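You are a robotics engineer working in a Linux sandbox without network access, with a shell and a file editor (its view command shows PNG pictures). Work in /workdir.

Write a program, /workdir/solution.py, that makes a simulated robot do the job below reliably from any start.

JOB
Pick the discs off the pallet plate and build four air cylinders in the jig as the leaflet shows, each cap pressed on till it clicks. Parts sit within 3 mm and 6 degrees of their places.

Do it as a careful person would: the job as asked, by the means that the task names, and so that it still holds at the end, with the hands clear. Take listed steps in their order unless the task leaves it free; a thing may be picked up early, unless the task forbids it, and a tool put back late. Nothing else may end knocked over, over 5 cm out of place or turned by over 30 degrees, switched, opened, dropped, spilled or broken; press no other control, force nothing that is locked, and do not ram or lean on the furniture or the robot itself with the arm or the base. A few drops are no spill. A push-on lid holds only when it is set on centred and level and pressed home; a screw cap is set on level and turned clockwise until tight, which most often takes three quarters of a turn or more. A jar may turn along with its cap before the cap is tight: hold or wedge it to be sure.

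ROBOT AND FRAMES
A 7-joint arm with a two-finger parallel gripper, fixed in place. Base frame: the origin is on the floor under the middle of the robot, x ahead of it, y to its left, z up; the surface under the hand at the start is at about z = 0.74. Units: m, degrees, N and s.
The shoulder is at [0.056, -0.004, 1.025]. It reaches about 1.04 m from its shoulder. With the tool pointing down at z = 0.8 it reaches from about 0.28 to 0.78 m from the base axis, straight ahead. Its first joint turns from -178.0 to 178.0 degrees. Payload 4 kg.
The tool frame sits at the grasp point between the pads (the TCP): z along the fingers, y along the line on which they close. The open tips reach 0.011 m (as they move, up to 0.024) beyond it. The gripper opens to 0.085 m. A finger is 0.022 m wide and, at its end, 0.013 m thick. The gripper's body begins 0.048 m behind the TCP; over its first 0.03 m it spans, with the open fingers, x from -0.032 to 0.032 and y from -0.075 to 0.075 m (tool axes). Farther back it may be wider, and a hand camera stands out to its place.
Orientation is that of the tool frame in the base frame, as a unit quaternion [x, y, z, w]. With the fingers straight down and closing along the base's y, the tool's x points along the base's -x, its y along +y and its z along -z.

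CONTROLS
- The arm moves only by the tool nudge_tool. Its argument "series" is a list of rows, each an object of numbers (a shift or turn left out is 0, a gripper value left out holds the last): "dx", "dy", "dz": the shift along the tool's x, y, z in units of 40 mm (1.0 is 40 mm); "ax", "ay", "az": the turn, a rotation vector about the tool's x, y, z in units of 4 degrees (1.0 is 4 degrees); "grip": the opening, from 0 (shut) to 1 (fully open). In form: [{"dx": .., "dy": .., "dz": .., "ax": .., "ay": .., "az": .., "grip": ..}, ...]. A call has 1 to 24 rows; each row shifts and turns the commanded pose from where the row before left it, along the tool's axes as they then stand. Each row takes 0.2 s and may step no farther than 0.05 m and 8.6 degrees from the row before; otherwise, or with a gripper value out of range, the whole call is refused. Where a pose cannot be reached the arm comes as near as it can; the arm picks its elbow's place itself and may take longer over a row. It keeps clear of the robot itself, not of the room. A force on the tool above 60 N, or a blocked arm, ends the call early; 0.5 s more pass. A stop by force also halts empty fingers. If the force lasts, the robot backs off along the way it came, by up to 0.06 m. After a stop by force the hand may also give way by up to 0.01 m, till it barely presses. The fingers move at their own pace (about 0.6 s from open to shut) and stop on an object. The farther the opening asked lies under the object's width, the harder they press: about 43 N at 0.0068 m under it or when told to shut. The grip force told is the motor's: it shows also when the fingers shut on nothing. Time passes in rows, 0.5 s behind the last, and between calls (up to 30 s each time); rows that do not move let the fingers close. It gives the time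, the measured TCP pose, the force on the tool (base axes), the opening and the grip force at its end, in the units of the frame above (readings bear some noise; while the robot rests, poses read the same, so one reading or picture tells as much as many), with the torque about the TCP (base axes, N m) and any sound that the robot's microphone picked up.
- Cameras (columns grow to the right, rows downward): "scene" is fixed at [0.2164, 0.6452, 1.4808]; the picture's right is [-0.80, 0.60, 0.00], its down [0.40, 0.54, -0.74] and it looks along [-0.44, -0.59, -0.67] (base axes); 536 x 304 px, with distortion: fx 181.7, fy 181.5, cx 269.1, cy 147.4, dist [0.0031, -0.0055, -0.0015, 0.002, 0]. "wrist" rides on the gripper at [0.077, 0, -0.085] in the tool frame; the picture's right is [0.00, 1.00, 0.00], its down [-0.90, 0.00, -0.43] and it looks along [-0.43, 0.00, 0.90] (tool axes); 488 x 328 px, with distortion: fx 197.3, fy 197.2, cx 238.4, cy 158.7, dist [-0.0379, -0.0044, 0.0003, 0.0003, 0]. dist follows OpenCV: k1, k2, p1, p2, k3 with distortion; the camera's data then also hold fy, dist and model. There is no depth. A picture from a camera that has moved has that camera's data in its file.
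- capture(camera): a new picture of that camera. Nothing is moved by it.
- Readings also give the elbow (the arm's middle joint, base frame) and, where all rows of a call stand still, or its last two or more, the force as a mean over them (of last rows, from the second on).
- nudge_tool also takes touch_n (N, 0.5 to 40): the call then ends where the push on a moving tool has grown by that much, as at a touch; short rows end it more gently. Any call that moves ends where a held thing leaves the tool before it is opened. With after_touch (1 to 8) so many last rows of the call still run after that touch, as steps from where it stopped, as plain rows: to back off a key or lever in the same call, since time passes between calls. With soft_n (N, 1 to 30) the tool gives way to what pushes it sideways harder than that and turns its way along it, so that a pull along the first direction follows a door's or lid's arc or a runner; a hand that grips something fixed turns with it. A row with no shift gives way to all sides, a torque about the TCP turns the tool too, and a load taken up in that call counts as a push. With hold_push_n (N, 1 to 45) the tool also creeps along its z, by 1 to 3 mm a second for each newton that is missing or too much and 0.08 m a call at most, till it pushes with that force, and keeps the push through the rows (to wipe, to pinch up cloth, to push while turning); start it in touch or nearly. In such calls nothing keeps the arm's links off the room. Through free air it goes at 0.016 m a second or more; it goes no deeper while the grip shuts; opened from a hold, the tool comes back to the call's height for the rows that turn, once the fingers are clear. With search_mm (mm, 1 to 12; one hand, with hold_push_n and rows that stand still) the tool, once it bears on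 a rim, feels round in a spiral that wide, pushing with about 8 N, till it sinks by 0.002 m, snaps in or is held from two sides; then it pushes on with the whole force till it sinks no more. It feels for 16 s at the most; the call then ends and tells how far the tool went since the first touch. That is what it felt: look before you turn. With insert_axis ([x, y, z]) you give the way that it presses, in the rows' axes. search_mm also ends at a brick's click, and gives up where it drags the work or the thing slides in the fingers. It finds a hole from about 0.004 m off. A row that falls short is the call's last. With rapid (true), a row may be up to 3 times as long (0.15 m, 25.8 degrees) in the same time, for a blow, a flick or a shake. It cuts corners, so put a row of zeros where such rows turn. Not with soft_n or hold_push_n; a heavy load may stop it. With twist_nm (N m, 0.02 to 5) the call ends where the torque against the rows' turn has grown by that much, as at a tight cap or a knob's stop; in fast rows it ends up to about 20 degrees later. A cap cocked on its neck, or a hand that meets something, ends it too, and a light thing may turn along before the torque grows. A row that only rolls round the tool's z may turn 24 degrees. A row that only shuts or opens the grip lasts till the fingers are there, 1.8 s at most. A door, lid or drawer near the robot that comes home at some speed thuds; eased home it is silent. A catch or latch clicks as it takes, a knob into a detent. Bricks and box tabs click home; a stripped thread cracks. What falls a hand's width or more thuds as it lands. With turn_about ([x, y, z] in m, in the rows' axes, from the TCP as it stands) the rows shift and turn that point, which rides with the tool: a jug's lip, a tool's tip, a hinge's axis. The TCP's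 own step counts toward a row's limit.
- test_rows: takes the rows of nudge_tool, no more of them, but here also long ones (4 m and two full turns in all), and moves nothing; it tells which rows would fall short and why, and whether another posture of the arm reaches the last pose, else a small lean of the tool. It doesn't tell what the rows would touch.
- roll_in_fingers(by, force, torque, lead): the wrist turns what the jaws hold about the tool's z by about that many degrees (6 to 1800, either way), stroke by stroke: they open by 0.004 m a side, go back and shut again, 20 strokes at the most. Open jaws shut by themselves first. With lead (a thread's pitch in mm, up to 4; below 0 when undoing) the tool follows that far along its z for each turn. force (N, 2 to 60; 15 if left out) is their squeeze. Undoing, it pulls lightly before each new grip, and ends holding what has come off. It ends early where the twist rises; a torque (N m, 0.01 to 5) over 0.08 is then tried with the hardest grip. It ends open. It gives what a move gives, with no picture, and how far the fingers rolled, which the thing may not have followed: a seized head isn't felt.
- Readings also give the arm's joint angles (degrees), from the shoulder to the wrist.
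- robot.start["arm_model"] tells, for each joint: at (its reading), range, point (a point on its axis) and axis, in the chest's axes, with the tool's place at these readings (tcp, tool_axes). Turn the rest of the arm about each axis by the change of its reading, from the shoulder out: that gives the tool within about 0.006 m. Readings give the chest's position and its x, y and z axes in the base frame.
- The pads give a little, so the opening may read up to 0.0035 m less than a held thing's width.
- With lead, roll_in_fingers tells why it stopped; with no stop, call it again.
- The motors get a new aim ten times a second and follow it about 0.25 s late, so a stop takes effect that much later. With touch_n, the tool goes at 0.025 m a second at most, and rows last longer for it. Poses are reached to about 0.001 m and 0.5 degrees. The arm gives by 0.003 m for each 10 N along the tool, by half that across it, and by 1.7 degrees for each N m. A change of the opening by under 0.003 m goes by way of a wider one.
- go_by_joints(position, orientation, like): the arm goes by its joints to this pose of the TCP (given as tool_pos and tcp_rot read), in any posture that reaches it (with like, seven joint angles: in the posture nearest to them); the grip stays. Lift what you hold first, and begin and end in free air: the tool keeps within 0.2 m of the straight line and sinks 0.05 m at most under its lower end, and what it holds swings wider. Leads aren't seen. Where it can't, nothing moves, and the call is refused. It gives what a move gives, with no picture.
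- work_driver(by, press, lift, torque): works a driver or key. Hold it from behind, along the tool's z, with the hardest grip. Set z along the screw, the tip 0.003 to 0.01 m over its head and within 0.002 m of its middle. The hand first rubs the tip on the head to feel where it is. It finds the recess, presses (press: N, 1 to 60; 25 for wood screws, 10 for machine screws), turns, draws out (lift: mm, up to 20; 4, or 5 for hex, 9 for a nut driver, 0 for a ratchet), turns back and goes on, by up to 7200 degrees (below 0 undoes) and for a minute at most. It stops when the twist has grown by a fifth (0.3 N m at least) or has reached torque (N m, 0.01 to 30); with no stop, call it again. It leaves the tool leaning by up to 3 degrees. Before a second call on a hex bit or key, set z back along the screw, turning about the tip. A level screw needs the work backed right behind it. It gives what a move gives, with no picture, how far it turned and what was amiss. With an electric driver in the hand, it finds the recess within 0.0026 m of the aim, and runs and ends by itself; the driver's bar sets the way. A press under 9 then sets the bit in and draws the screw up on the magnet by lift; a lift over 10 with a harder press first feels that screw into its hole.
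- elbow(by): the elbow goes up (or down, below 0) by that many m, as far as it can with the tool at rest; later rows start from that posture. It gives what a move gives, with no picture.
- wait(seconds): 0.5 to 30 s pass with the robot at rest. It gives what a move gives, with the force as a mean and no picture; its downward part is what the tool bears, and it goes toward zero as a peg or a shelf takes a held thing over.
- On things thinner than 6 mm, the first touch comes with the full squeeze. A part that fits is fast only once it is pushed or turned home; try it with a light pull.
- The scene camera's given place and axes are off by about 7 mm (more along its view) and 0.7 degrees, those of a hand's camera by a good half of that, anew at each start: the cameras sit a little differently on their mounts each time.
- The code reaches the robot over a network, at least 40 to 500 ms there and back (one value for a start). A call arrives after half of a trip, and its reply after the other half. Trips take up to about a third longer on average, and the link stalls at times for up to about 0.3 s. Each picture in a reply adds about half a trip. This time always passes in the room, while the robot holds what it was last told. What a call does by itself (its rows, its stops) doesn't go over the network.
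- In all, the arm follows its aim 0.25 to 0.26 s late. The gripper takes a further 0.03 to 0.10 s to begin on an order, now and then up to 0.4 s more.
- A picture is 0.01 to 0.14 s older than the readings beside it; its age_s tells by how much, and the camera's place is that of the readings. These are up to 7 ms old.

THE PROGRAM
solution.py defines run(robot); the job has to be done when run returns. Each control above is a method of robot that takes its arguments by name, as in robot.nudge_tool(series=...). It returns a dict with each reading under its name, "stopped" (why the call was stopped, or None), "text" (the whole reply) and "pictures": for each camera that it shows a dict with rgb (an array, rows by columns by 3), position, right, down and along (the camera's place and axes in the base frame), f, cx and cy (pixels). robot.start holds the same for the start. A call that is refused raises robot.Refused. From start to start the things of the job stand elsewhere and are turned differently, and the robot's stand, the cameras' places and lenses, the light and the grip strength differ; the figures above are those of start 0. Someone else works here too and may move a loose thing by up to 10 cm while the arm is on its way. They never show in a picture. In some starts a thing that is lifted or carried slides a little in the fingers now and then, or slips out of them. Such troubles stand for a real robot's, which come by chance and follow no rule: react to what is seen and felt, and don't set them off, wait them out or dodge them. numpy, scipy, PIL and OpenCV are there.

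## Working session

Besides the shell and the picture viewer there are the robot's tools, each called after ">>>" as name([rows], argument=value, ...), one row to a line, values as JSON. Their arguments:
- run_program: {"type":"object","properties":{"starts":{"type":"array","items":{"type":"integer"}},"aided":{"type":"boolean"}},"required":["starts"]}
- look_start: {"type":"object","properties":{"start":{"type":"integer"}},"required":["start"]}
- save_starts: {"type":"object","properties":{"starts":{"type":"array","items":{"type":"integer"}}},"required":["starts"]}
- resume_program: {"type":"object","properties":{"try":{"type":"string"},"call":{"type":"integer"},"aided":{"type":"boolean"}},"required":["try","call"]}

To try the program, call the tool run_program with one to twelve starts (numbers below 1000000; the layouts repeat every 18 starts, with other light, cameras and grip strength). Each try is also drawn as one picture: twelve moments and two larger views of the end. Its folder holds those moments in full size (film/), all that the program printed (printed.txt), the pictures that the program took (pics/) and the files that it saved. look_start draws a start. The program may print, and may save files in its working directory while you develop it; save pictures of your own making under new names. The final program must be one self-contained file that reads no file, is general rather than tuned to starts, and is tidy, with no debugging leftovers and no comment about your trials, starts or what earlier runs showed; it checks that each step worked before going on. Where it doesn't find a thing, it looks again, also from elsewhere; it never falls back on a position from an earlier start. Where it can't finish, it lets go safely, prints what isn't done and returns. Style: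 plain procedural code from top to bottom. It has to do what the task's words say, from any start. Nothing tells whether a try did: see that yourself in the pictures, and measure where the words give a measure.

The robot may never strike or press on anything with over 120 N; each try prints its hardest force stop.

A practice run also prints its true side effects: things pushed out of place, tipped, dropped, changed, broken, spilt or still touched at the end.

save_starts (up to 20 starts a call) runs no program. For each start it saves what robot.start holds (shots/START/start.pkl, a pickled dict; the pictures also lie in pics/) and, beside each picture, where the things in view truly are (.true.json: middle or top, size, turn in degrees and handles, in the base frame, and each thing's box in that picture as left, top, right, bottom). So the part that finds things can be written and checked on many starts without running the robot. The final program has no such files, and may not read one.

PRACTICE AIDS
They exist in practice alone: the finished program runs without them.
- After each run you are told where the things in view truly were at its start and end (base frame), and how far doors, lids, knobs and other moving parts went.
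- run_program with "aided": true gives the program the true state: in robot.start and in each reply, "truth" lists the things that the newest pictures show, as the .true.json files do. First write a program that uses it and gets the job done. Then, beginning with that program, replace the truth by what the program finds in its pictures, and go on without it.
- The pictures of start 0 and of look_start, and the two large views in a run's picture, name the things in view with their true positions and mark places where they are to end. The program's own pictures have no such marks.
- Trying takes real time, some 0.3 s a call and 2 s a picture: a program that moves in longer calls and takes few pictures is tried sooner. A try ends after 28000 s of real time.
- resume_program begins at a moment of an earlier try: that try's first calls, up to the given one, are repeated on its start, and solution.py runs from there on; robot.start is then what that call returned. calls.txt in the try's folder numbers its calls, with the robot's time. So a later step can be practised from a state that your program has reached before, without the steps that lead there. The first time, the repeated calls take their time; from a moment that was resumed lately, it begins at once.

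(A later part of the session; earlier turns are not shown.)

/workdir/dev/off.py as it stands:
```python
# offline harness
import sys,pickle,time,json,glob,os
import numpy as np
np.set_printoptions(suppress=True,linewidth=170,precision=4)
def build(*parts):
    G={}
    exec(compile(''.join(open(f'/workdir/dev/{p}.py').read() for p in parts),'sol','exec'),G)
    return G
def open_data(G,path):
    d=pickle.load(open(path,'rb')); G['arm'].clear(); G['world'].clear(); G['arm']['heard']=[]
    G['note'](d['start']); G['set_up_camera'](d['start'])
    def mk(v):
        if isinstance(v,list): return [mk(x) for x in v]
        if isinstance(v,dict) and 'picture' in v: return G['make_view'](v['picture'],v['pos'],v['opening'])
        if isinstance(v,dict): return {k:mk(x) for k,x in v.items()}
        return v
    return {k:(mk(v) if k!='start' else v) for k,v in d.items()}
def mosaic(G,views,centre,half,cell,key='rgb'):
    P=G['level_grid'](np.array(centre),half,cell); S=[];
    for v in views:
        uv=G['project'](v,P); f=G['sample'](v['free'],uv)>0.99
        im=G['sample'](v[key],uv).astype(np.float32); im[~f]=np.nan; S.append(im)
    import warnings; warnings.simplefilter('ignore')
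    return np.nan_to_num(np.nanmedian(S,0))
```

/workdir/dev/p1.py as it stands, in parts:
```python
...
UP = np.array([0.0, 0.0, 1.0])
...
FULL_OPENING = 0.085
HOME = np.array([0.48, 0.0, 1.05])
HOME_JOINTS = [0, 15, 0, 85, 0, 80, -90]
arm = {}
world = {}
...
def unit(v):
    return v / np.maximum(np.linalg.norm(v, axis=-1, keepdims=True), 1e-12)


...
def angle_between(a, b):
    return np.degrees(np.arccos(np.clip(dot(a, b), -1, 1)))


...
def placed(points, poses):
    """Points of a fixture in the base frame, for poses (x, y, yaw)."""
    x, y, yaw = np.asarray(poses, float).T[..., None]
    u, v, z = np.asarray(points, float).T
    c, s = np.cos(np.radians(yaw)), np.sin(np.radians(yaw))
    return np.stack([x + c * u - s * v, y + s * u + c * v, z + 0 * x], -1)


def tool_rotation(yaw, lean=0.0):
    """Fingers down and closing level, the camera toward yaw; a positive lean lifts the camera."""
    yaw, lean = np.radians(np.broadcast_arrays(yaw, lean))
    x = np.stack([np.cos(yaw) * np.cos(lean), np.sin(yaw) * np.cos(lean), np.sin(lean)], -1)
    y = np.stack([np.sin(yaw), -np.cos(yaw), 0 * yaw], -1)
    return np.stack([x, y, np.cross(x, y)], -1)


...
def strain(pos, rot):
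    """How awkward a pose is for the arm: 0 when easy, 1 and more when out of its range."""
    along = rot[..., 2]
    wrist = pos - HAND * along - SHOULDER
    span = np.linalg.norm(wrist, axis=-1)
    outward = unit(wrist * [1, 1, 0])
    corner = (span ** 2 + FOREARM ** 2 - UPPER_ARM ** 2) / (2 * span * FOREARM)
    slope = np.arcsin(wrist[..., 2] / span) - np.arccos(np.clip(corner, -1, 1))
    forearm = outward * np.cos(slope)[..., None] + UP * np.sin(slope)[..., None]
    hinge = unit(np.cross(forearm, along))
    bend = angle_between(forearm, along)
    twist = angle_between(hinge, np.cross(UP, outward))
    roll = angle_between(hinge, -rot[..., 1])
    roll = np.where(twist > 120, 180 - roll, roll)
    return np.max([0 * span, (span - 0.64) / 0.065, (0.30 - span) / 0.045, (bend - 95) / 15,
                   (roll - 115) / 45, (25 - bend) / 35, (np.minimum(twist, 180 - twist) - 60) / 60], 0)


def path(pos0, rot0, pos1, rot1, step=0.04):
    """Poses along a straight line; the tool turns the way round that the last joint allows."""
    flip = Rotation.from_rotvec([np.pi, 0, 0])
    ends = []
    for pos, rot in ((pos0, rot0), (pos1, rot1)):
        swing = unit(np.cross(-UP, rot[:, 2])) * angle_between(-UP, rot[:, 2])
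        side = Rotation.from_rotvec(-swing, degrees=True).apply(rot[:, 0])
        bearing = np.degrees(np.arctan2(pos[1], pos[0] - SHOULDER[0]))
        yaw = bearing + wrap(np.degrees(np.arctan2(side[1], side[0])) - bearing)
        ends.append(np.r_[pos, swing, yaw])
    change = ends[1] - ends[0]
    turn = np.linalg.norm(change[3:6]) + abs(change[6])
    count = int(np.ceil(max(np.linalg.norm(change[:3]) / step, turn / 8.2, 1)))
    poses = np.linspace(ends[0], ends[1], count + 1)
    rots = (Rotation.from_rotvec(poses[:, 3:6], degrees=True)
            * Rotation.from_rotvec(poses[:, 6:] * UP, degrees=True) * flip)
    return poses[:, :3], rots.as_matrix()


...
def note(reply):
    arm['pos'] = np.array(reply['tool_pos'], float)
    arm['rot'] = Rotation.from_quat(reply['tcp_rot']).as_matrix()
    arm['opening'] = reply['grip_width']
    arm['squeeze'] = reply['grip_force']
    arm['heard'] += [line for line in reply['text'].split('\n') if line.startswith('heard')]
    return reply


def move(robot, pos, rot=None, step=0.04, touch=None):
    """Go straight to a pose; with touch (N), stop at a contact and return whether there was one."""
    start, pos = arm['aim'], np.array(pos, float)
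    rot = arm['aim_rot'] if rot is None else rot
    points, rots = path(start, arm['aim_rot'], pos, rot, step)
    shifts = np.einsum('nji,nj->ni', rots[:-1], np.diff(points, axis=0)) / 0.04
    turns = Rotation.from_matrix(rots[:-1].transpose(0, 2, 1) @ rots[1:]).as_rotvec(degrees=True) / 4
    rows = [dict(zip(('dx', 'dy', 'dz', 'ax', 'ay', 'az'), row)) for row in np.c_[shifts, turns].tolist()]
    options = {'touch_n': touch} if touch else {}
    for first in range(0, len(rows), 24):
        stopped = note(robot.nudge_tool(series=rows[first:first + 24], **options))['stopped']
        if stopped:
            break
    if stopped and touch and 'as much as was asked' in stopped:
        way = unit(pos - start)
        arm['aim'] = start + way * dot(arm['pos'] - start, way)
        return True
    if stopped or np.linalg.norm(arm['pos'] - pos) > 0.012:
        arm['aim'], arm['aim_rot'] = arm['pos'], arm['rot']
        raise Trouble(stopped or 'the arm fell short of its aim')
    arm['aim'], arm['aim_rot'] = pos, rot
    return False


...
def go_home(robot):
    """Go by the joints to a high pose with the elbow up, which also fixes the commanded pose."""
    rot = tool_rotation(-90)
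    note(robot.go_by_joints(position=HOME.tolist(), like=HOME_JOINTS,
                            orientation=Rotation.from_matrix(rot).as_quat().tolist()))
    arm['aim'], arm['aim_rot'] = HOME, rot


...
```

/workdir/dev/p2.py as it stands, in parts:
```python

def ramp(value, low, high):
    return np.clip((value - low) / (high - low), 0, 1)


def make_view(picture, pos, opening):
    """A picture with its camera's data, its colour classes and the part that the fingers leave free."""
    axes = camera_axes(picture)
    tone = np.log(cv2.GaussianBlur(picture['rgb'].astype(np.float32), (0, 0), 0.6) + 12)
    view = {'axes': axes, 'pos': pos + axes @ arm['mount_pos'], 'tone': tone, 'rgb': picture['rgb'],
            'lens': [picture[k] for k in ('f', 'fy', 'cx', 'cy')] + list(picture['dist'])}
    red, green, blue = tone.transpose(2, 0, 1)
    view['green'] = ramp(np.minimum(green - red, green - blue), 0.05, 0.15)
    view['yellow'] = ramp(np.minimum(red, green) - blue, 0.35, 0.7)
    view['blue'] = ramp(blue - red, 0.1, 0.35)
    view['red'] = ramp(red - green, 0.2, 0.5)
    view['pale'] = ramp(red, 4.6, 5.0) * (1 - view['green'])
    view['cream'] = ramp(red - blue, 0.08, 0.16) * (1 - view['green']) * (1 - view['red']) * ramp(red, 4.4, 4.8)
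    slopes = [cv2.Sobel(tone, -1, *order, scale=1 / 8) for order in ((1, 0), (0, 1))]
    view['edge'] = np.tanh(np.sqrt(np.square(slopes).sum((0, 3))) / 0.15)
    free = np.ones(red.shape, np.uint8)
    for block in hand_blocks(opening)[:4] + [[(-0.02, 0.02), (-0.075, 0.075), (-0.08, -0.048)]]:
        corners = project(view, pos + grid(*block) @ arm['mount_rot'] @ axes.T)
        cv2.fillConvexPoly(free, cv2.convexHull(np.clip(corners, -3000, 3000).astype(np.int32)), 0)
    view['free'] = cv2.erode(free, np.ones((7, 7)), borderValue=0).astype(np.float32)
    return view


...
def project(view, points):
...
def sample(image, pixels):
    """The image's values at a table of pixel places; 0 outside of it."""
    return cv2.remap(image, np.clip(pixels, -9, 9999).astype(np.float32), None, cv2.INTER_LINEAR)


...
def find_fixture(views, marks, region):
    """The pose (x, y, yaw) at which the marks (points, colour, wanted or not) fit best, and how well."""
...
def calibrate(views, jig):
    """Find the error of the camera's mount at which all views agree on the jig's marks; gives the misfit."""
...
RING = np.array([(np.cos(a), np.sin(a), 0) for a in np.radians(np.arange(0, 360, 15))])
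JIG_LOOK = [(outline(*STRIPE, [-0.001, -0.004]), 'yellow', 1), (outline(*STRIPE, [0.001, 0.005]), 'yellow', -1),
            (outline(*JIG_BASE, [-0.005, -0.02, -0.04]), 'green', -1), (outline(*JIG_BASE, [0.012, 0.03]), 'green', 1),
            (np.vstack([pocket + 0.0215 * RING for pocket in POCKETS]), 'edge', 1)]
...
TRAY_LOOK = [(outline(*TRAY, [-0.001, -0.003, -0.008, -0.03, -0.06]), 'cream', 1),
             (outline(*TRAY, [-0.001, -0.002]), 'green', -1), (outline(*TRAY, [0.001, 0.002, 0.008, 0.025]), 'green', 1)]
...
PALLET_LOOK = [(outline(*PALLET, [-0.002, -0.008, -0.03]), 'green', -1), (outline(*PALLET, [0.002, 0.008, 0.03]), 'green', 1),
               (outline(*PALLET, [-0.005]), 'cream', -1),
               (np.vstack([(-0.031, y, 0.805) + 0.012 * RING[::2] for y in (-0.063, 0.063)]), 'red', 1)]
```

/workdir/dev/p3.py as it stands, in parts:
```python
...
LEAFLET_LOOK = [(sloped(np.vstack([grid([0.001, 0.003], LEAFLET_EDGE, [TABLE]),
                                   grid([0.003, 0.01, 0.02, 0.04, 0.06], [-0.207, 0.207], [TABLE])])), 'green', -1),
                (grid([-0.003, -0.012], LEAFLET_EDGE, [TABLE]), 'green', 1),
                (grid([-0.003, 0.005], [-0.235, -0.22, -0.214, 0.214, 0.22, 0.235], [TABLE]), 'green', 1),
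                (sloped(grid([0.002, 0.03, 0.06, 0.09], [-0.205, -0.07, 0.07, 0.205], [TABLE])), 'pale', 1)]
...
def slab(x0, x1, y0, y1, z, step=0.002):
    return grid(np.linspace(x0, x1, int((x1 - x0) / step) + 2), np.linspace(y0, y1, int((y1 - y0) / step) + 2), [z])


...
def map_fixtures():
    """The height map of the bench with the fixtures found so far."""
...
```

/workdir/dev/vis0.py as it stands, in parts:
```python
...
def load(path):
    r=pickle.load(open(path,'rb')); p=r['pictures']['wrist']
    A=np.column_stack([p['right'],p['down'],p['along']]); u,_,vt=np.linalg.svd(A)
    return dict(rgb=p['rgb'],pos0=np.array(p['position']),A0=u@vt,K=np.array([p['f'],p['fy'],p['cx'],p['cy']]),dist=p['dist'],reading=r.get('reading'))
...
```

```bash
cd /workdir && cat > dev/t6.py <<'EOF'
exec(open('/workdir/dev/off.py').read())
import cv2
I=[]
for p in sorted(glob.glob('runs/01[34]_*/data.pkl')):
    d=pickle.load(open(p,'rb')); I.append(cv2.resize(d['survey'][2]['picture']['rgb'],None,fx=.62,fy=.62,interpolation=cv2.INTER_AREA))
    o=[]
    for v in [d['home']]+d['cal'][::2]+d['survey'][::3]:
        t=np.log(cv2.blur(v['picture']['rgb'].astype(np.float32),(3,3))+12)[:190].reshape(-1,3)
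        g=t[:,1]-(t[:,0]+t[:,2])/2; m=np.median(t[(g>0.12)&(abs(t[:,0]-t[:,2])<0.3)],0); o.append('%.2f/%.2f/%.1f'%(m[1]-m[0],m[1]-m[2],m[1]))
    print(p[9:16],' '.join(o))
cv2.imwrite('v/x.png',np.vstack([np.hstack(I[:5]),np.hstack(I[5:])])[...,::-1])
EOF
python3 dev/t6.py; tail -4 runs/014_start32/calls.txt | cut -c1-300
```

```text
start30 0.23/0.14/5.1 0.22/0.14/5.1 0.23/0.15/4.9 0.23/0.15/4.8 0.24/0.15/4.8 0.23/0.15/5.0 0.24/0.14/5.1 0.21/0.13/5.1
start31 0.22/0.13/5.1 0.22/0.13/5.0 0.21/0.12/4.9 0.22/0.13/4.8 0.24/0.15/4.9 0.21/0.13/5.0 0.23/0.12/5.1 0.21/0.12/5.1
start32 0.25/0.12/4.9 0.23/0.12/5.0 0.23/0.12/4.7 0.24/0.12/4.7 0.25/0.13/4.6 0.23/0.12/4.9 0.25/0.13/5.0 0.23/0.12/5.0
start35 0.26/0.09/5.0 0.26/0.08/5.1 0.25/0.08/4.8 0.25/0.08/4.6 0.26/0.09/4.7 0.26/0.08/5.0 0.27/0.09/5.0 0.25/0.08/5.1
start38 0.23/0.12/4.8 0.23/0.12/4.8 0.22/0.13/4.5 0.21/0.11/4.6 0.25/0.13/4.5 0.23/0.12/4.7 0.26/0.14/4.8 0.23/0.13/4.8
start40 0.23/0.16/4.9 0.23/0.17/4.9 0.23/0.17/4.7 0.22/0.16/4.6 0.25/0.18/4.6 0.23/0.16/4.9 0.27/0.18/4.9 0.24/0.17/5.0
start42 0.21/0.14/5.1 0.20/0.13/5.1 0.21/0.15/4.8 0.21/0.14/4.8 0.23/0.15/4.8 0.22/0.14/5.0 0.22/0.14/5.1 0.22/0.14/5.1
start43 0.23/0.12/4.8 0.25/0.12/4.8 0.25/0.13/4.6 0.23/0.12/4.7 0.22/0.12/4.7 0.22/0.11/4.7 0.25/0.13/5.1 0.23/0.12/4.9
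start44 0.23/0.14/4.8 0.23/0.14/5.0 0.23/0.12/4.6 0.22/0.13/4.7 0.24/0.14/4.8 0.24/0.15/4.9 0.25/0.15/4.8 0.22/0.14/5.0
start47 0.17/0.18/5.1 0.16/0.18/5.0 0.17/0.18/4.8 0.16/0.18/4.7 0.19/0.19/4.7 0.16/0.18/5.0 0.19/0.18/5.1 0.17/0.18/5.1
126 186.3 s nudge_tool
127 187.4 s wait
128 187.6 s capture
129 192.1 s nudge_tool
```

View /workdir/v/x.png

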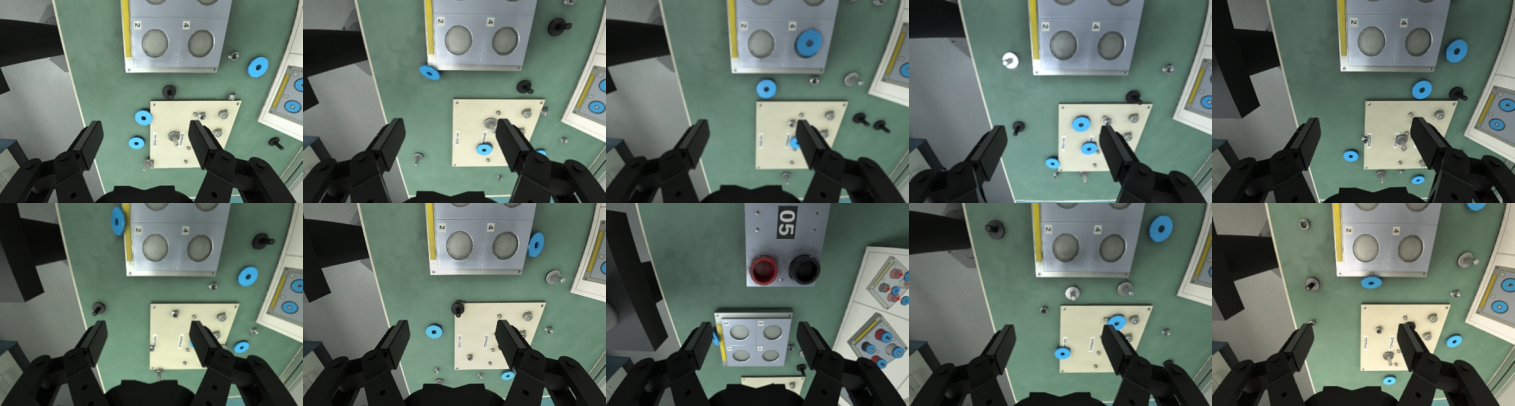

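```bash
cd /workdir && ls runs/014_start32/pics | tail -4; cat > dev/t7.py <<'EOF'
exec(open('/workdir/dev/off.py').read())
G=build('p1','p2','p3'); globals().update(G)
d=open_data(G,'runs/014_start32/data.pkl'); world.update(d['world']); map_fixtures()
for c in d['close'][-2:]:
    print(c['truth']['name'],c['truth']['centre'])
    for v in c['views']:
        R=v['axes']@arm['mount_rot'].T; print((v['pos']-v['axes']@arm['mount_pos']),np.degrees(np.arctan2(R[1,0],R[0,0])).round(),np.degrees(np.arcsin(R[2,0])).round())
for f in sorted(glob.glob('runs/014_start32/pics/*wrist.json'))[-3:]:
    j=json.load(open(f)); A=np.column_stack([j[k] for k in('right','down','along')]); R=A@arm['mount_rot'].T
    print(f[-14:],j['position']-A@arm['mount_pos'],np.degrees(np.arctan2(R[1,0],R[0,0])).round(),np.degrees(np.arcsin(R[2,0])).round())
EOF
python3 dev/t7.py
```

```text
150_wrist.json
150_wrist.png
153_wrist.json
153_wrist.png
rod piston [0.864, -0.198, 0.755]
[ 0.767  -0.2008  0.8305] 0.0 30.0
[ 0.7676 -0.2555  0.8017] 30.0 45.0
[ 0.7206 -0.1167  0.8062] -30.0 60.0
return spring [0.636, -0.183, 0.753]
[ 0.6286 -0.1812  0.8145] -30.0 -0.0
[ 0.6318 -0.186   0.8136] 18.0 -0.0
[ 0.6312 -0.1857  0.8134] 18.0 -0.0
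147_wrist.json [ 0.6259 -0.1831  0.8154] -30.0 -0.0
150_wrist.json [ 0.6303 -0.1892  0.8138] 18.0 -0.0
153_wrist.json [ 0.6298 -0.1888  0.8136] 18.0 -0.0
```

```bash
cd /workdir && cat > dev/exp1.py <<'EOF'

def run(robot):
    arm['heard'] = []
    note(robot.start)
    print([j['range'] for j in robot.start['arm_model']['joints']] if isinstance(robot.start['arm_model'], dict) and 'joints' in robot.start['arm_model'] else robot.start['arm_model'])
    def show(tag, r=None):
        r = note(r or robot.wait(seconds=0.5))
        print(tag, np.round(r['joint angles']).astype(int).tolist(), 'e', np.round((arm['pos'] - arm['aim']) * 1000, 1), round(Rotation.from_matrix(arm['rot'].T @ arm['aim_rot']).magnitude() * 57.3, 1), 's%.2f' % strain(arm['aim'], arm['aim_rot']))
    def go(x, y, z, yaw, lean):
        try: move(robot, [x, y, z], tool_rotation(yaw, lean))
        except Trouble as e: print('T', e)
        show(f'{x},{y},{yaw},{lean}')
    up = lambda: show(' elbow', robot.elbow(by=0.3))
    go_home(robot)
    go(.6, -.2, .86, 0, 0); go(.767, -.2, .83, 0, 30); go(.767, -.255, .81, 30, 45); go(.72, -.117, .81, -30, 60); go(.63, -.18, .82, -30, 0); up(); go(.63, -.18, .82, 60, 0)
    go_home(robot)
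    go(.6, -.2, .86, 0, 0); go(.927, -.375, .80, -23, 50); go(.6, -.2, .84, -23, 50); go(.5, -.2, .84, 0, 0); up()
    go(.5, -.2, .82, 70, 0); go(.5, -.2, .82, 70, 62); go(.5, -.2, .82, 70, 0); go(.5, -.2, .82, 70, -30); go(.5, -.2, .82, -130, 0); up()
    go_home(robot)
    go(.5, -.1, .86, 0, 0); go(.3, -.05, .78, 0, 0); go(.3, -.05, .78, 80, 0); go(.3, -.05, .84, -80, 0); go(.5, 0, .86, -80, 0); up()
EOF
cat dev/p1.py dev/exp1.py > solution.py
```

```text
(no output)
```

>>> run_program(starts=[32], aided=true)

```text
start 32: the program ran to its end; ended at 100 s after 48 calls; force stops 0; side effects: none; picture: runs/015_start32/film.png
truly, at the start (base frame, m): cylinder disc middle [0.609, 0.333, 0.798], turned -90.0 degrees; rod piston middle [0.8, -0.176, 0.755], turned 92.0 degrees; cylinder disc middle [0.671, 0.207, 0.797], turned -90.0 degrees; rod piston middle [0.747, -0.081, 0.755], turned -47.0 degrees; cylinder disc middle [0.671, 0.333, 0.798], turned -90.0 degrees; rod piston middle [0.649, -0.387, 0.755], turned -162.0 degrees; cylinder disc middle [0.609, 0.207, 0.798], turned -90.0 degrees; rod piston middle [0.864, -0.198, 0.755], turned 107.0 degrees; cylinder cap middle [0.575, -0.102, 0.744], turned 36.0 degrees; cylinder cap middle [0.75, -0.362, 0.748], turned -80.0 degrees; cylinder cap middle [0.658, -0.24, 0.752], turned 90.0 degrees; cylinder cap middle [0.64, -0.015, 0.761], turned -122.0 degrees
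truly, at the end (base frame, m): cylinder disc middle [0.609, 0.333, 0.798], turned -90.0 degrees; rod piston middle [0.8, -0.176, 0.755], turned 92.0 degrees; return spring middle [0.757, 0.056, 0.745], turned 145.0 degrees; cylinder disc middle [0.671, 0.207, 0.797], turned -90.0 degrees; rod piston middle [0.747, -0.081, 0.755], turned -47.0 degrees; return spring middle [0.71, 0.058, 0.745], turned 160.0 degrees; cylinder disc middle [0.671, 0.333, 0.798], turned -90.0 degrees; rod piston middle [0.649, -0.387, 0.755], turned -162.0 degrees; cylinder disc middle [0.609, 0.207, 0.798], turned -90.0 degrees; rod piston middle [0.864, -0.198, 0.755], turned 107.0 degrees; return spring middle [0.67, -0.084, 0.745], turned 25.0 degrees; cylinder cap middle [0.575, -0.102, 0.744], turned 36.0 degrees; cylinder cap middle [0.64, -0.015, 0.761], turned -122.0 degrees; pallet plate middle [0.64, 0.27, 0.767], turned 0.0 degrees; leaflet middle [0.899, 0.095, 0.873], turned -92.0 degrees
{'at': [-3.1, 15.94, 37.42, 83.2, -9.65, 84.1, -139.56], 'range': [[-175.0, 175.0], [-126.0, 126.0], [-175.0, 175.0], [2.0, 145.0], [-175.0, 175.0], [-117.0, 117.0], [-175.0, 175.0]], 'point': [[0.06, 0.0, -0.1284], [0.0597, -0.0054, 0.0], [0.117, -0.0149, 0.2023], [0.1787, -0.0131, 0.4035], [0.3405, -0.1428, 0.3811], [0.4208, -0.211, 0.3702], [0.4209, -0.2109, 0.2027]], 'axis': [[0.0, 0.0, 1.0], [0.0541, 0.9985, 0.0], [-0.2742, 0.0148, -0.9616], [0.6264, 0.7614, -0.1668], [-0.757, 0.6453, 0.1027], [0.6487, 0.7611, -0.0001], [0.0, 0.0001, 1.0]], 'slides': [False, False, False, False, False, False, False], 'tcp': [0.4209, -0.2109, 0.0607], 'tool_axes': [[-1.0, 0.0, 0.0], [0.0, 1.0, -0.0001], [0.0, -0.0001, -1.0]]}
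0.6,-0.2,0,0 [-27, 47, -14, 72, 11, 62, 12] e [1.  0.1 0.6] 0.3 s0.00
0.767,-0.2,0,30 [-29, 54, -18, 73, 9, 26, 15] e [ 0.4 -1.  -0.3] 0.3 s0.00
0.767,-0.255,30,45 [-55, 75, -54, 60, 15, 38, 63] e [-0.5 -0.3  0.1] 0.2 s0.00
0.72,-0.117,-30,60 [-3, 55, -7, 110, -40, -50, 16] e [-0.2 -0.8 -0.6] 0.1 s0.00
0.63,-0.18,-30,0 [1, 55, 39, 71, -35, 66, 10] e [ 1.3 -0.6 -0.4] 0.2 s0.00
 elbow [-13, 51, 10, 70, -8, 60, -7] e [ 1.6 -0.6 -0.2] 0.2 s0.00
0.63,-0.18,60,0 [-24, 52, -13, 70, 12, 60, 70] e [-0.9  0.   0. ] 0.3 s0.00
0.6,-0.2,0,0 [-28, 46, -14, 73, 11, 62, 13] e [-0.9 -1.   0.3] 0.2 s0.00
0.927,-0.375,-23,50 [-25, 79, -6, 31, 10, 20, -4] e [-0.1 -0.3 -0.8] 0.3 s1.04
0.6,-0.2,-23,50 [-12, 40, 10, 128, 2, -38, -9] e [-1.6  0.6 -0.5] 0.1 s0.00
0.5,-0.2,0,0 [-35, 38, -16, 96, 13, 48, 13] e [-0.4  0.8  0.2] 0.3 s0.00
 elbow [-35, 38, -16, 96, 13, 48, 13] e [-0.3  0.8  0.3] 0.3 s0.00
0.5,-0.2,70,0 [-45, 44, -33, 96, 30, 49, 69] e [0.4 0.  0.5] 0.2 s0.00
0.5,-0.2,70,62 [-80, 80, -59, 77, 4, 70, 111] e [-0.7  0.6 -1.1] 0.3 s0.74
0.5,-0.2,70,0 [-45, 44, -33, 96, 29, 49, 70] e [-0.9 -0.5  0.7] 0.2 s0.00
0.5,-0.2,70,-30 [-16, 45, -15, 95, 47, 60, 43] e [-1.  -1.3  1. ] 0.4 s0.00
0.5,-0.2,-130,0 [-14, 39, 16, 98, -15, 46, -92] e [-1.   0.5  0.3] 0.2 s0.00
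 elbow [-14, 39, 16, 98, -15, 46, -92] e [-1.1  0.6  0.2] 0.3 s0.00
0.5,-0.1,0,0 [-22, 33, -14, 101, 10, 48, 4] e [-0.6  1.2  0.2] 0.3 s0.00
0.3,-0.05,0,0 [-16, 27, -6, 143, 16, 10, -4] e [-1.4  1.   1.8] 0.3 s1.03
0.3,-0.05,80,0 [-30, 30, -23, 143, 50, 15, 40] e [ 0.3 -0.6 -0.6] 0.2 s1.03
0.3,-0.05,-80,0 [-5, 15, 9, 140, -6, 26, -61] e [-0.3 -0.7 -0.2] 0.2 s0.55
0.5,0,-80,0 [5, 30, 8, 104, -6, 46, -75] e [-0.8  0.1 -0.4] 0.1 s0.00
 elbow [5, 30, 8, 104, -6, 46, -75] e [-0.8  0.1 -0.5] 0.1 s0.00
```

```bash
cd /workdir && python3 - <<'EOF'
s=open('dev/p1.py').read()
a=s.index("    hinge = unit(np.cross(forearm, along))"); b=s.index("def path(")
s=s[:a]+'''    hinge = np.cross(UP, outward)
    droop = 90 - angle_between(along, np.cross(hinge, forearm))
    bend, roll = angle_between(forearm, along), angle_between(hinge, -rot[..., 1])
    return np.max([0 * span, (span - 0.64) / 0.08, (0.30 - span) / 0.052, (bend - 95) / 15,
                   (roll - 115) / 45, (20 - droop) / 30], 0)


'''+s[b:]
s=s.replace("""    if stopped or np.linalg.norm(arm['pos'] - pos) > 0.012:""","""    if stopped or np.linalg.norm(arm['pos'] - pos) > 0.008 or np.abs(arm['rot'] - rot).max() > 0.06:""")
s=s.replace("""    arm['squeeze'] = reply['grip_force']
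""","""    arm['squeeze'] = reply['grip_force']
    arm['joints'] = np.array(reply['joint angles'])
""")
s=s.replace("HOME = np.array([0.48, 0.0, 1.05])","HOME = np.array([0.48, -0.05, 1.05])")
open('dev/p1.py','w').write(s)
s=open('dev/p2.py').read()
s=s.replace("""    view = {'axes'""","""    if 'cast' not in arm:
        arm['cast'] = colour_cast(tone)
    tone -= arm['cast']
    view = {'axes'""")
s=s.replace("""def make_view(""","""def colour_cast(tone):
    \"\"\"How far the green mat's colour in a picture is from its plain colour.\"\"\"
    red, green, blue = tone.transpose(2, 0, 1)
    mat = (2 * green - red - blue > 0.24) & (np.abs(red - blue) < 0.3) & (green > 4.2)
    return np.median((tone - green[..., None])[mat], 0) - MAT_COLOUR if mat.sum() > 2000 else 0


def make_view(""")
s=s.replace("def ramp(","MAT_COLOUR = np.array([-0.23, 0.0, -0.16], np.float32)\n\n\ndef ramp(")
open('dev/p2.py','w').write(s)
EOF
cat > dev/t6.py <<'EOF'
exec(open('/workdir/dev/off.py').read())
G=build('p1','p2','p3'); globals().update(G)
TJ={30:(.6,.02),31:(.6,.07),32:(.6,.02),35:(.6,-.08),38:(.5,.07),40:(.5,.02),42:(.55,.02),43:(.45,-.08),44:(.65,-.03),47:(.55,.07)}
def st(V,P):
    T=[]
    for v in V:
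        uv=project(v,P[None]); f=sample(v['free'],uv)[0]>0.99; T.append(sample(v['tone'],uv)[0][f])
    T=np.vstack(T); q=lambda x:'%.2f %.2f %.2f'%tuple(np.percentile(x,[10,50,97]))
    return 'G-R '+q(T[:,1]-T[:,0])+' G-B '+q(T[:,1]-T[:,2])+' G '+q(T[:,1])
for p in sorted(glob.glob('runs/01[34]_*/data.pkl'))[1::2]:
    d=open_data(G,p); J=np.r_[TJ[int(p[14:16])],0]; V=d['survey']+d['cal']
    print(p[9:16],arm['cast'],'\n mat ',st(V,placed(slab(-.18,-.11,-.5,.4,.74,.01),J)),'\n tray',st(V,placed(slab(-.02,.02,-.35,-.17,.748,.005),J)),'\n jig ',st(V,placed(slab(-.06,.06,-.005,.005,.762,.005),J)))
    for c in d['close']:
        if 'piston' in c['truth']['name'] and p[14:16] in('31','47'): print('  pis',st(c['views'],np.array(c['truth']['centre'])+RING*0.010-0.0095*UP))
EOF
python3 dev/t6.py
```

```text
start31 [0.0054 0.     0.0253] 
 mat  G-R 0.19 0.22 0.25 G-B 0.13 0.15 0.17 G 4.91 5.07 5.37 
 tray G-R -0.00 0.00 0.01 G-B 0.05 0.14 0.17 G 5.41 5.52 5.59 
 jig  G-R 0.02 0.06 0.08 G-B -0.03 -0.02 0.03 G 4.99 5.24 5.59
  pis G-R 0.02 0.05 0.21 G-B 0.03 0.06 0.15 G 3.47 3.84 4.69
  pis G-R 0.00 0.02 0.04 G-B 0.03 0.07 0.13 G 4.67 5.00 5.59
  pis G-R 0.01 0.04 0.13 G-B 0.03 0.07 0.11 G 4.62 4.94 5.59
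  pis G-R 0.01 0.04 0.21 G-B 0.03 0.06 0.15 G 3.39 3.89 4.43
start35 [-0.03    0.      0.0705] 
 mat  G-R 0.18 0.21 0.24 G-B 0.13 0.14 0.17 G 4.78 5.06 5.21 
 tray G-R -0.01 -0.00 0.72 G-B -0.16 0.14 0.16 G 5.18 5.44 5.54 
 jig  G-R 0.01 0.06 0.07 G-B -0.03 -0.02 0.07 G 5.02 5.28 5.59
start40 [-0.0076  0.     -0.0054] 
 mat  G-R 0.20 0.23 0.26 G-B 0.14 0.16 0.17 G 4.69 4.92 5.14 
 tray G-R 0.00 0.01 0.02 G-B 0.14 0.16 0.18 G 5.12 5.42 5.52 
 jig  G-R 0.05 0.07 0.08 G-B -0.03 -0.02 0.01 G 4.86 5.12 5.56
start43 [-0.0043  0.      0.0409] 
 mat  G-R 0.20 0.22 0.25 G-B 0.14 0.16 0.17 G 4.62 4.88 5.08 
 tray G-R 0.00 0.01 0.01 G-B 0.14 0.16 0.17 G 5.42 5.45 5.51 
 jig  G-R -0.00 0.07 0.08 G-B -0.03 -0.02 0.04 G 5.12 5.26 5.59
start47 [ 0.0558  0.     -0.0232] 
 mat  G-R 0.18 0.21 0.25 G-B 0.13 0.15 0.17 G 4.77 4.99 5.22 
 tray G-R 0.01 0.01 0.03 G-B 0.09 0.14 0.17 G 5.15 5.46 5.53 
 jig  G-R 0.04 0.07 0.08 G-B -0.03 -0.02 -0.00 G 4.96 5.20 5.55
  pis G-R 0.03 0.05 0.13 G-B -0.01 0.06 0.11 G 4.67 4.86 5.40
  pis G-R 0.00 0.01 0.02 G-B 0.11 0.16 0.17 G 5.18 5.31 5.39
  pis G-R 0.02 0.03 0.05 G-B 0.01 0.06 0.13 G 4.80 5.06 5.53
  pis G-R 0.02 0.05 0.16 G-B 0.03 0.06 0.12 G 3.63 3.95 4.95
```

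```bash
cd /workdir && python3 - <<'EOF'
s=open('dev/p2.py').read()
a=s.index("    view['green'] ="); b=s.index("    free = np.ones(")
s=s[:a]+'''    view['green'] = ramp(green - red, 0.1, 0.17) * ramp(green - blue, 0.03, 0.1)
    view['cream'] = ramp(green - blue, 0.06, 0.11) * ramp(np.abs(green - red), 0.15, 0.08) * ramp(green, 4.5, 4.9)
    view['pale'] = ramp(green - red, 0.17, 0.1) * ramp(red, 4.5, 4.9)
    view['yellow'] = ramp(np.minimum(red, green) - blue, 0.35, 0.7)
    view['blue'] = ramp(blue - red, 0.15, 0.45)
    view['red'] = ramp(red - green, 0.2, 0.5)
    view['black'] = ramp(tone.max(2), 4.6, 4.2)
    view['shade'] = np.exp(tone) / 255
    slopes = [cv2.Sobel(view['shade'], -1, *order, scale=1 / 8) for order in ((1, 0), (0, 1))]
    view['edge'] = np.tanh(np.sqrt(np.square(slopes).sum((0, 3))) / 0.08)
    view['silver'] = 1 - np.max([view[name] for name in ('green', 'cream', 'blue', 'red')], 0)
'''+s[b:]
s=s.replace("np.ones((7, 7)), borderValue=0","np.ones((9, 9)), borderValue=0")
s=s.replace("MAT_COLOUR = np.array([-0.23, 0.0, -0.16]","MAT_COLOUR = np.array([-0.23, 0.0, -0.16]")
open('dev/p2.py','w').write(s)
EOF
cat >> dev/off.py <<'EOF'
TJ={0:None}
def truth_jig(d):
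    D=np.array([t['centre'] for t in d['truth'] if t['name']=='cylinder disc']); return np.r_[D[:,:2].min(0)-[0.009,0.187],0]
EOF
cat > dev/t3.py <<'EOF'
exec(open('/workdir/dev/off.py').read())
G=build('p1','p2','p3'); globals().update(G)
cache={}
for p in sorted(glob.glob('runs/*/data.pkl')):
    if p<'runs/013' : continue
    d=open_data(G,p); T=truth_jig(d)
    J,v0=find_fixture([d['home']],JIG_LOOK,([0.3,-0.35,-30],[0.85,0.35,30]))
    if np.abs(J-T)[:2].max()>0.03: print(p,'jig wrong',v0); continue
    m=calibrate(d['cal'],J); J,v=find_fixture(d['cal'],JIG_LOOK,(J-[.02,.02,3],J+[.02,.02,3]))
    print(p[9:16],'%.2f %.3f'%(v0,m),arm.get('dbg',[0,0])[1],(arm['mount_error']*[1e3,1e3,1e3,57,57,57]).round(1),((J-T)*[1e3,1e3,1]).round(1),end=' ')
    R=(J-[.3,.6,30],J+[.4,.6,30]); W={'jig':J}
    for name,L,region in (('tray',TRAY_LOOK,R),('pallet',PALLET_LOOK,R),('leaflet',LEAFLET_LOOK,(J+[.1,-.3,-20],J+[.35,.3,20]))):
        W[name],v=find_fixture(d['survey'][:5]+d['cal'][1::2],L,region); print('%.2f'%v,((W[name]-T)*[1e3,1e3,1]).round(0).astype(int),end=' ')
    print(); cache[p]=(arm['mount_error'],W)
pickle.dump(cache,open('dev/cache.pkl','wb'))
EOF
python3 dev/t3.py
```

```text
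start30 0.69 0.059 20 [ 2.7  0.8 -1.9  0.1  0.2  0.2] [-1.5 -0.7 -0.3] 0.69 [  55 -259    0] 0.79 [ 40 252   0] 0.78 [218   0   0] 
start31 0.66 0.061 20 [ 1.2  1.9  6.9 -0.6  0.3 -0.1] [-0.9 -0.7 -0.5] 0.72 [  54 -261    0] 0.76 [ 40 251   0] 0.77 [221  -1   0] 
start32 0.61 0.107 20 [2.7 2.2 0.6 0.2 0.  0.3] [-1.2 -0.4 -0.6] 0.70 [  54 -260    0] 0.79 [ 39 251   0] 0.75 [205  76  -2] 
start35 0.54 inf 0 [0. 0. 0. 0. 0. 0.] [-2.6  0.7 -0.1] 0.61 [  50 -263    0] 0.66 [ 39 248   1] 0.68 [215  15   4] 
start38 0.60 0.054 20 [-6.   2.4  6.6  0.1  0.4 -0. ] [-0.9 -0.5 -0.1] 0.73 [  54 -260    0] 0.71 [ 40 252  -1] 0.72 [210 -39  -1] 
start40 0.57 0.102 24 [ 0.1  0.5 -5.6 -0.3  0.3  0.3] [-0.8 -1.  -0.7] 0.73 [  55 -261    0] 0.68 [ 41 250  -1] 0.74 [212   5   2] 
start42 0.62 0.046 22 [-0.7  1.5  0.6 -0.2 -0.1  0.3] [-1.  -0.4 -0.5] 0.76 [  54 -260    0] 0.69 [ 40 252  -1] 0.76 [199  80   2] 
start43 0.45 inf 0 [0. 0. 0. 0. 0. 0.] [ 3.2  5.6 -1. ] 0.54 [  55 -257    0] 0.84 [ 40 251   0] 0.77 [209  13   1] 
start44 0.65 0.050 22 [-2.1 -0.5  1.  -0.2 -0.1 -0.1] [-1.4 -0.7 -0.1] 0.73 [  54 -260    0] 0.80 [ 39 250   0] 0.73 [203  85   0] 
start47 0.66 0.060 21 [ 2.9  0.6 -1.9  0.1  0.4  0.1] [-1.  -0.3 -0.4] 0.75 [  54 -260    0] 0.78 [ 40 251   0] 0.78 [211   8   0] 
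```

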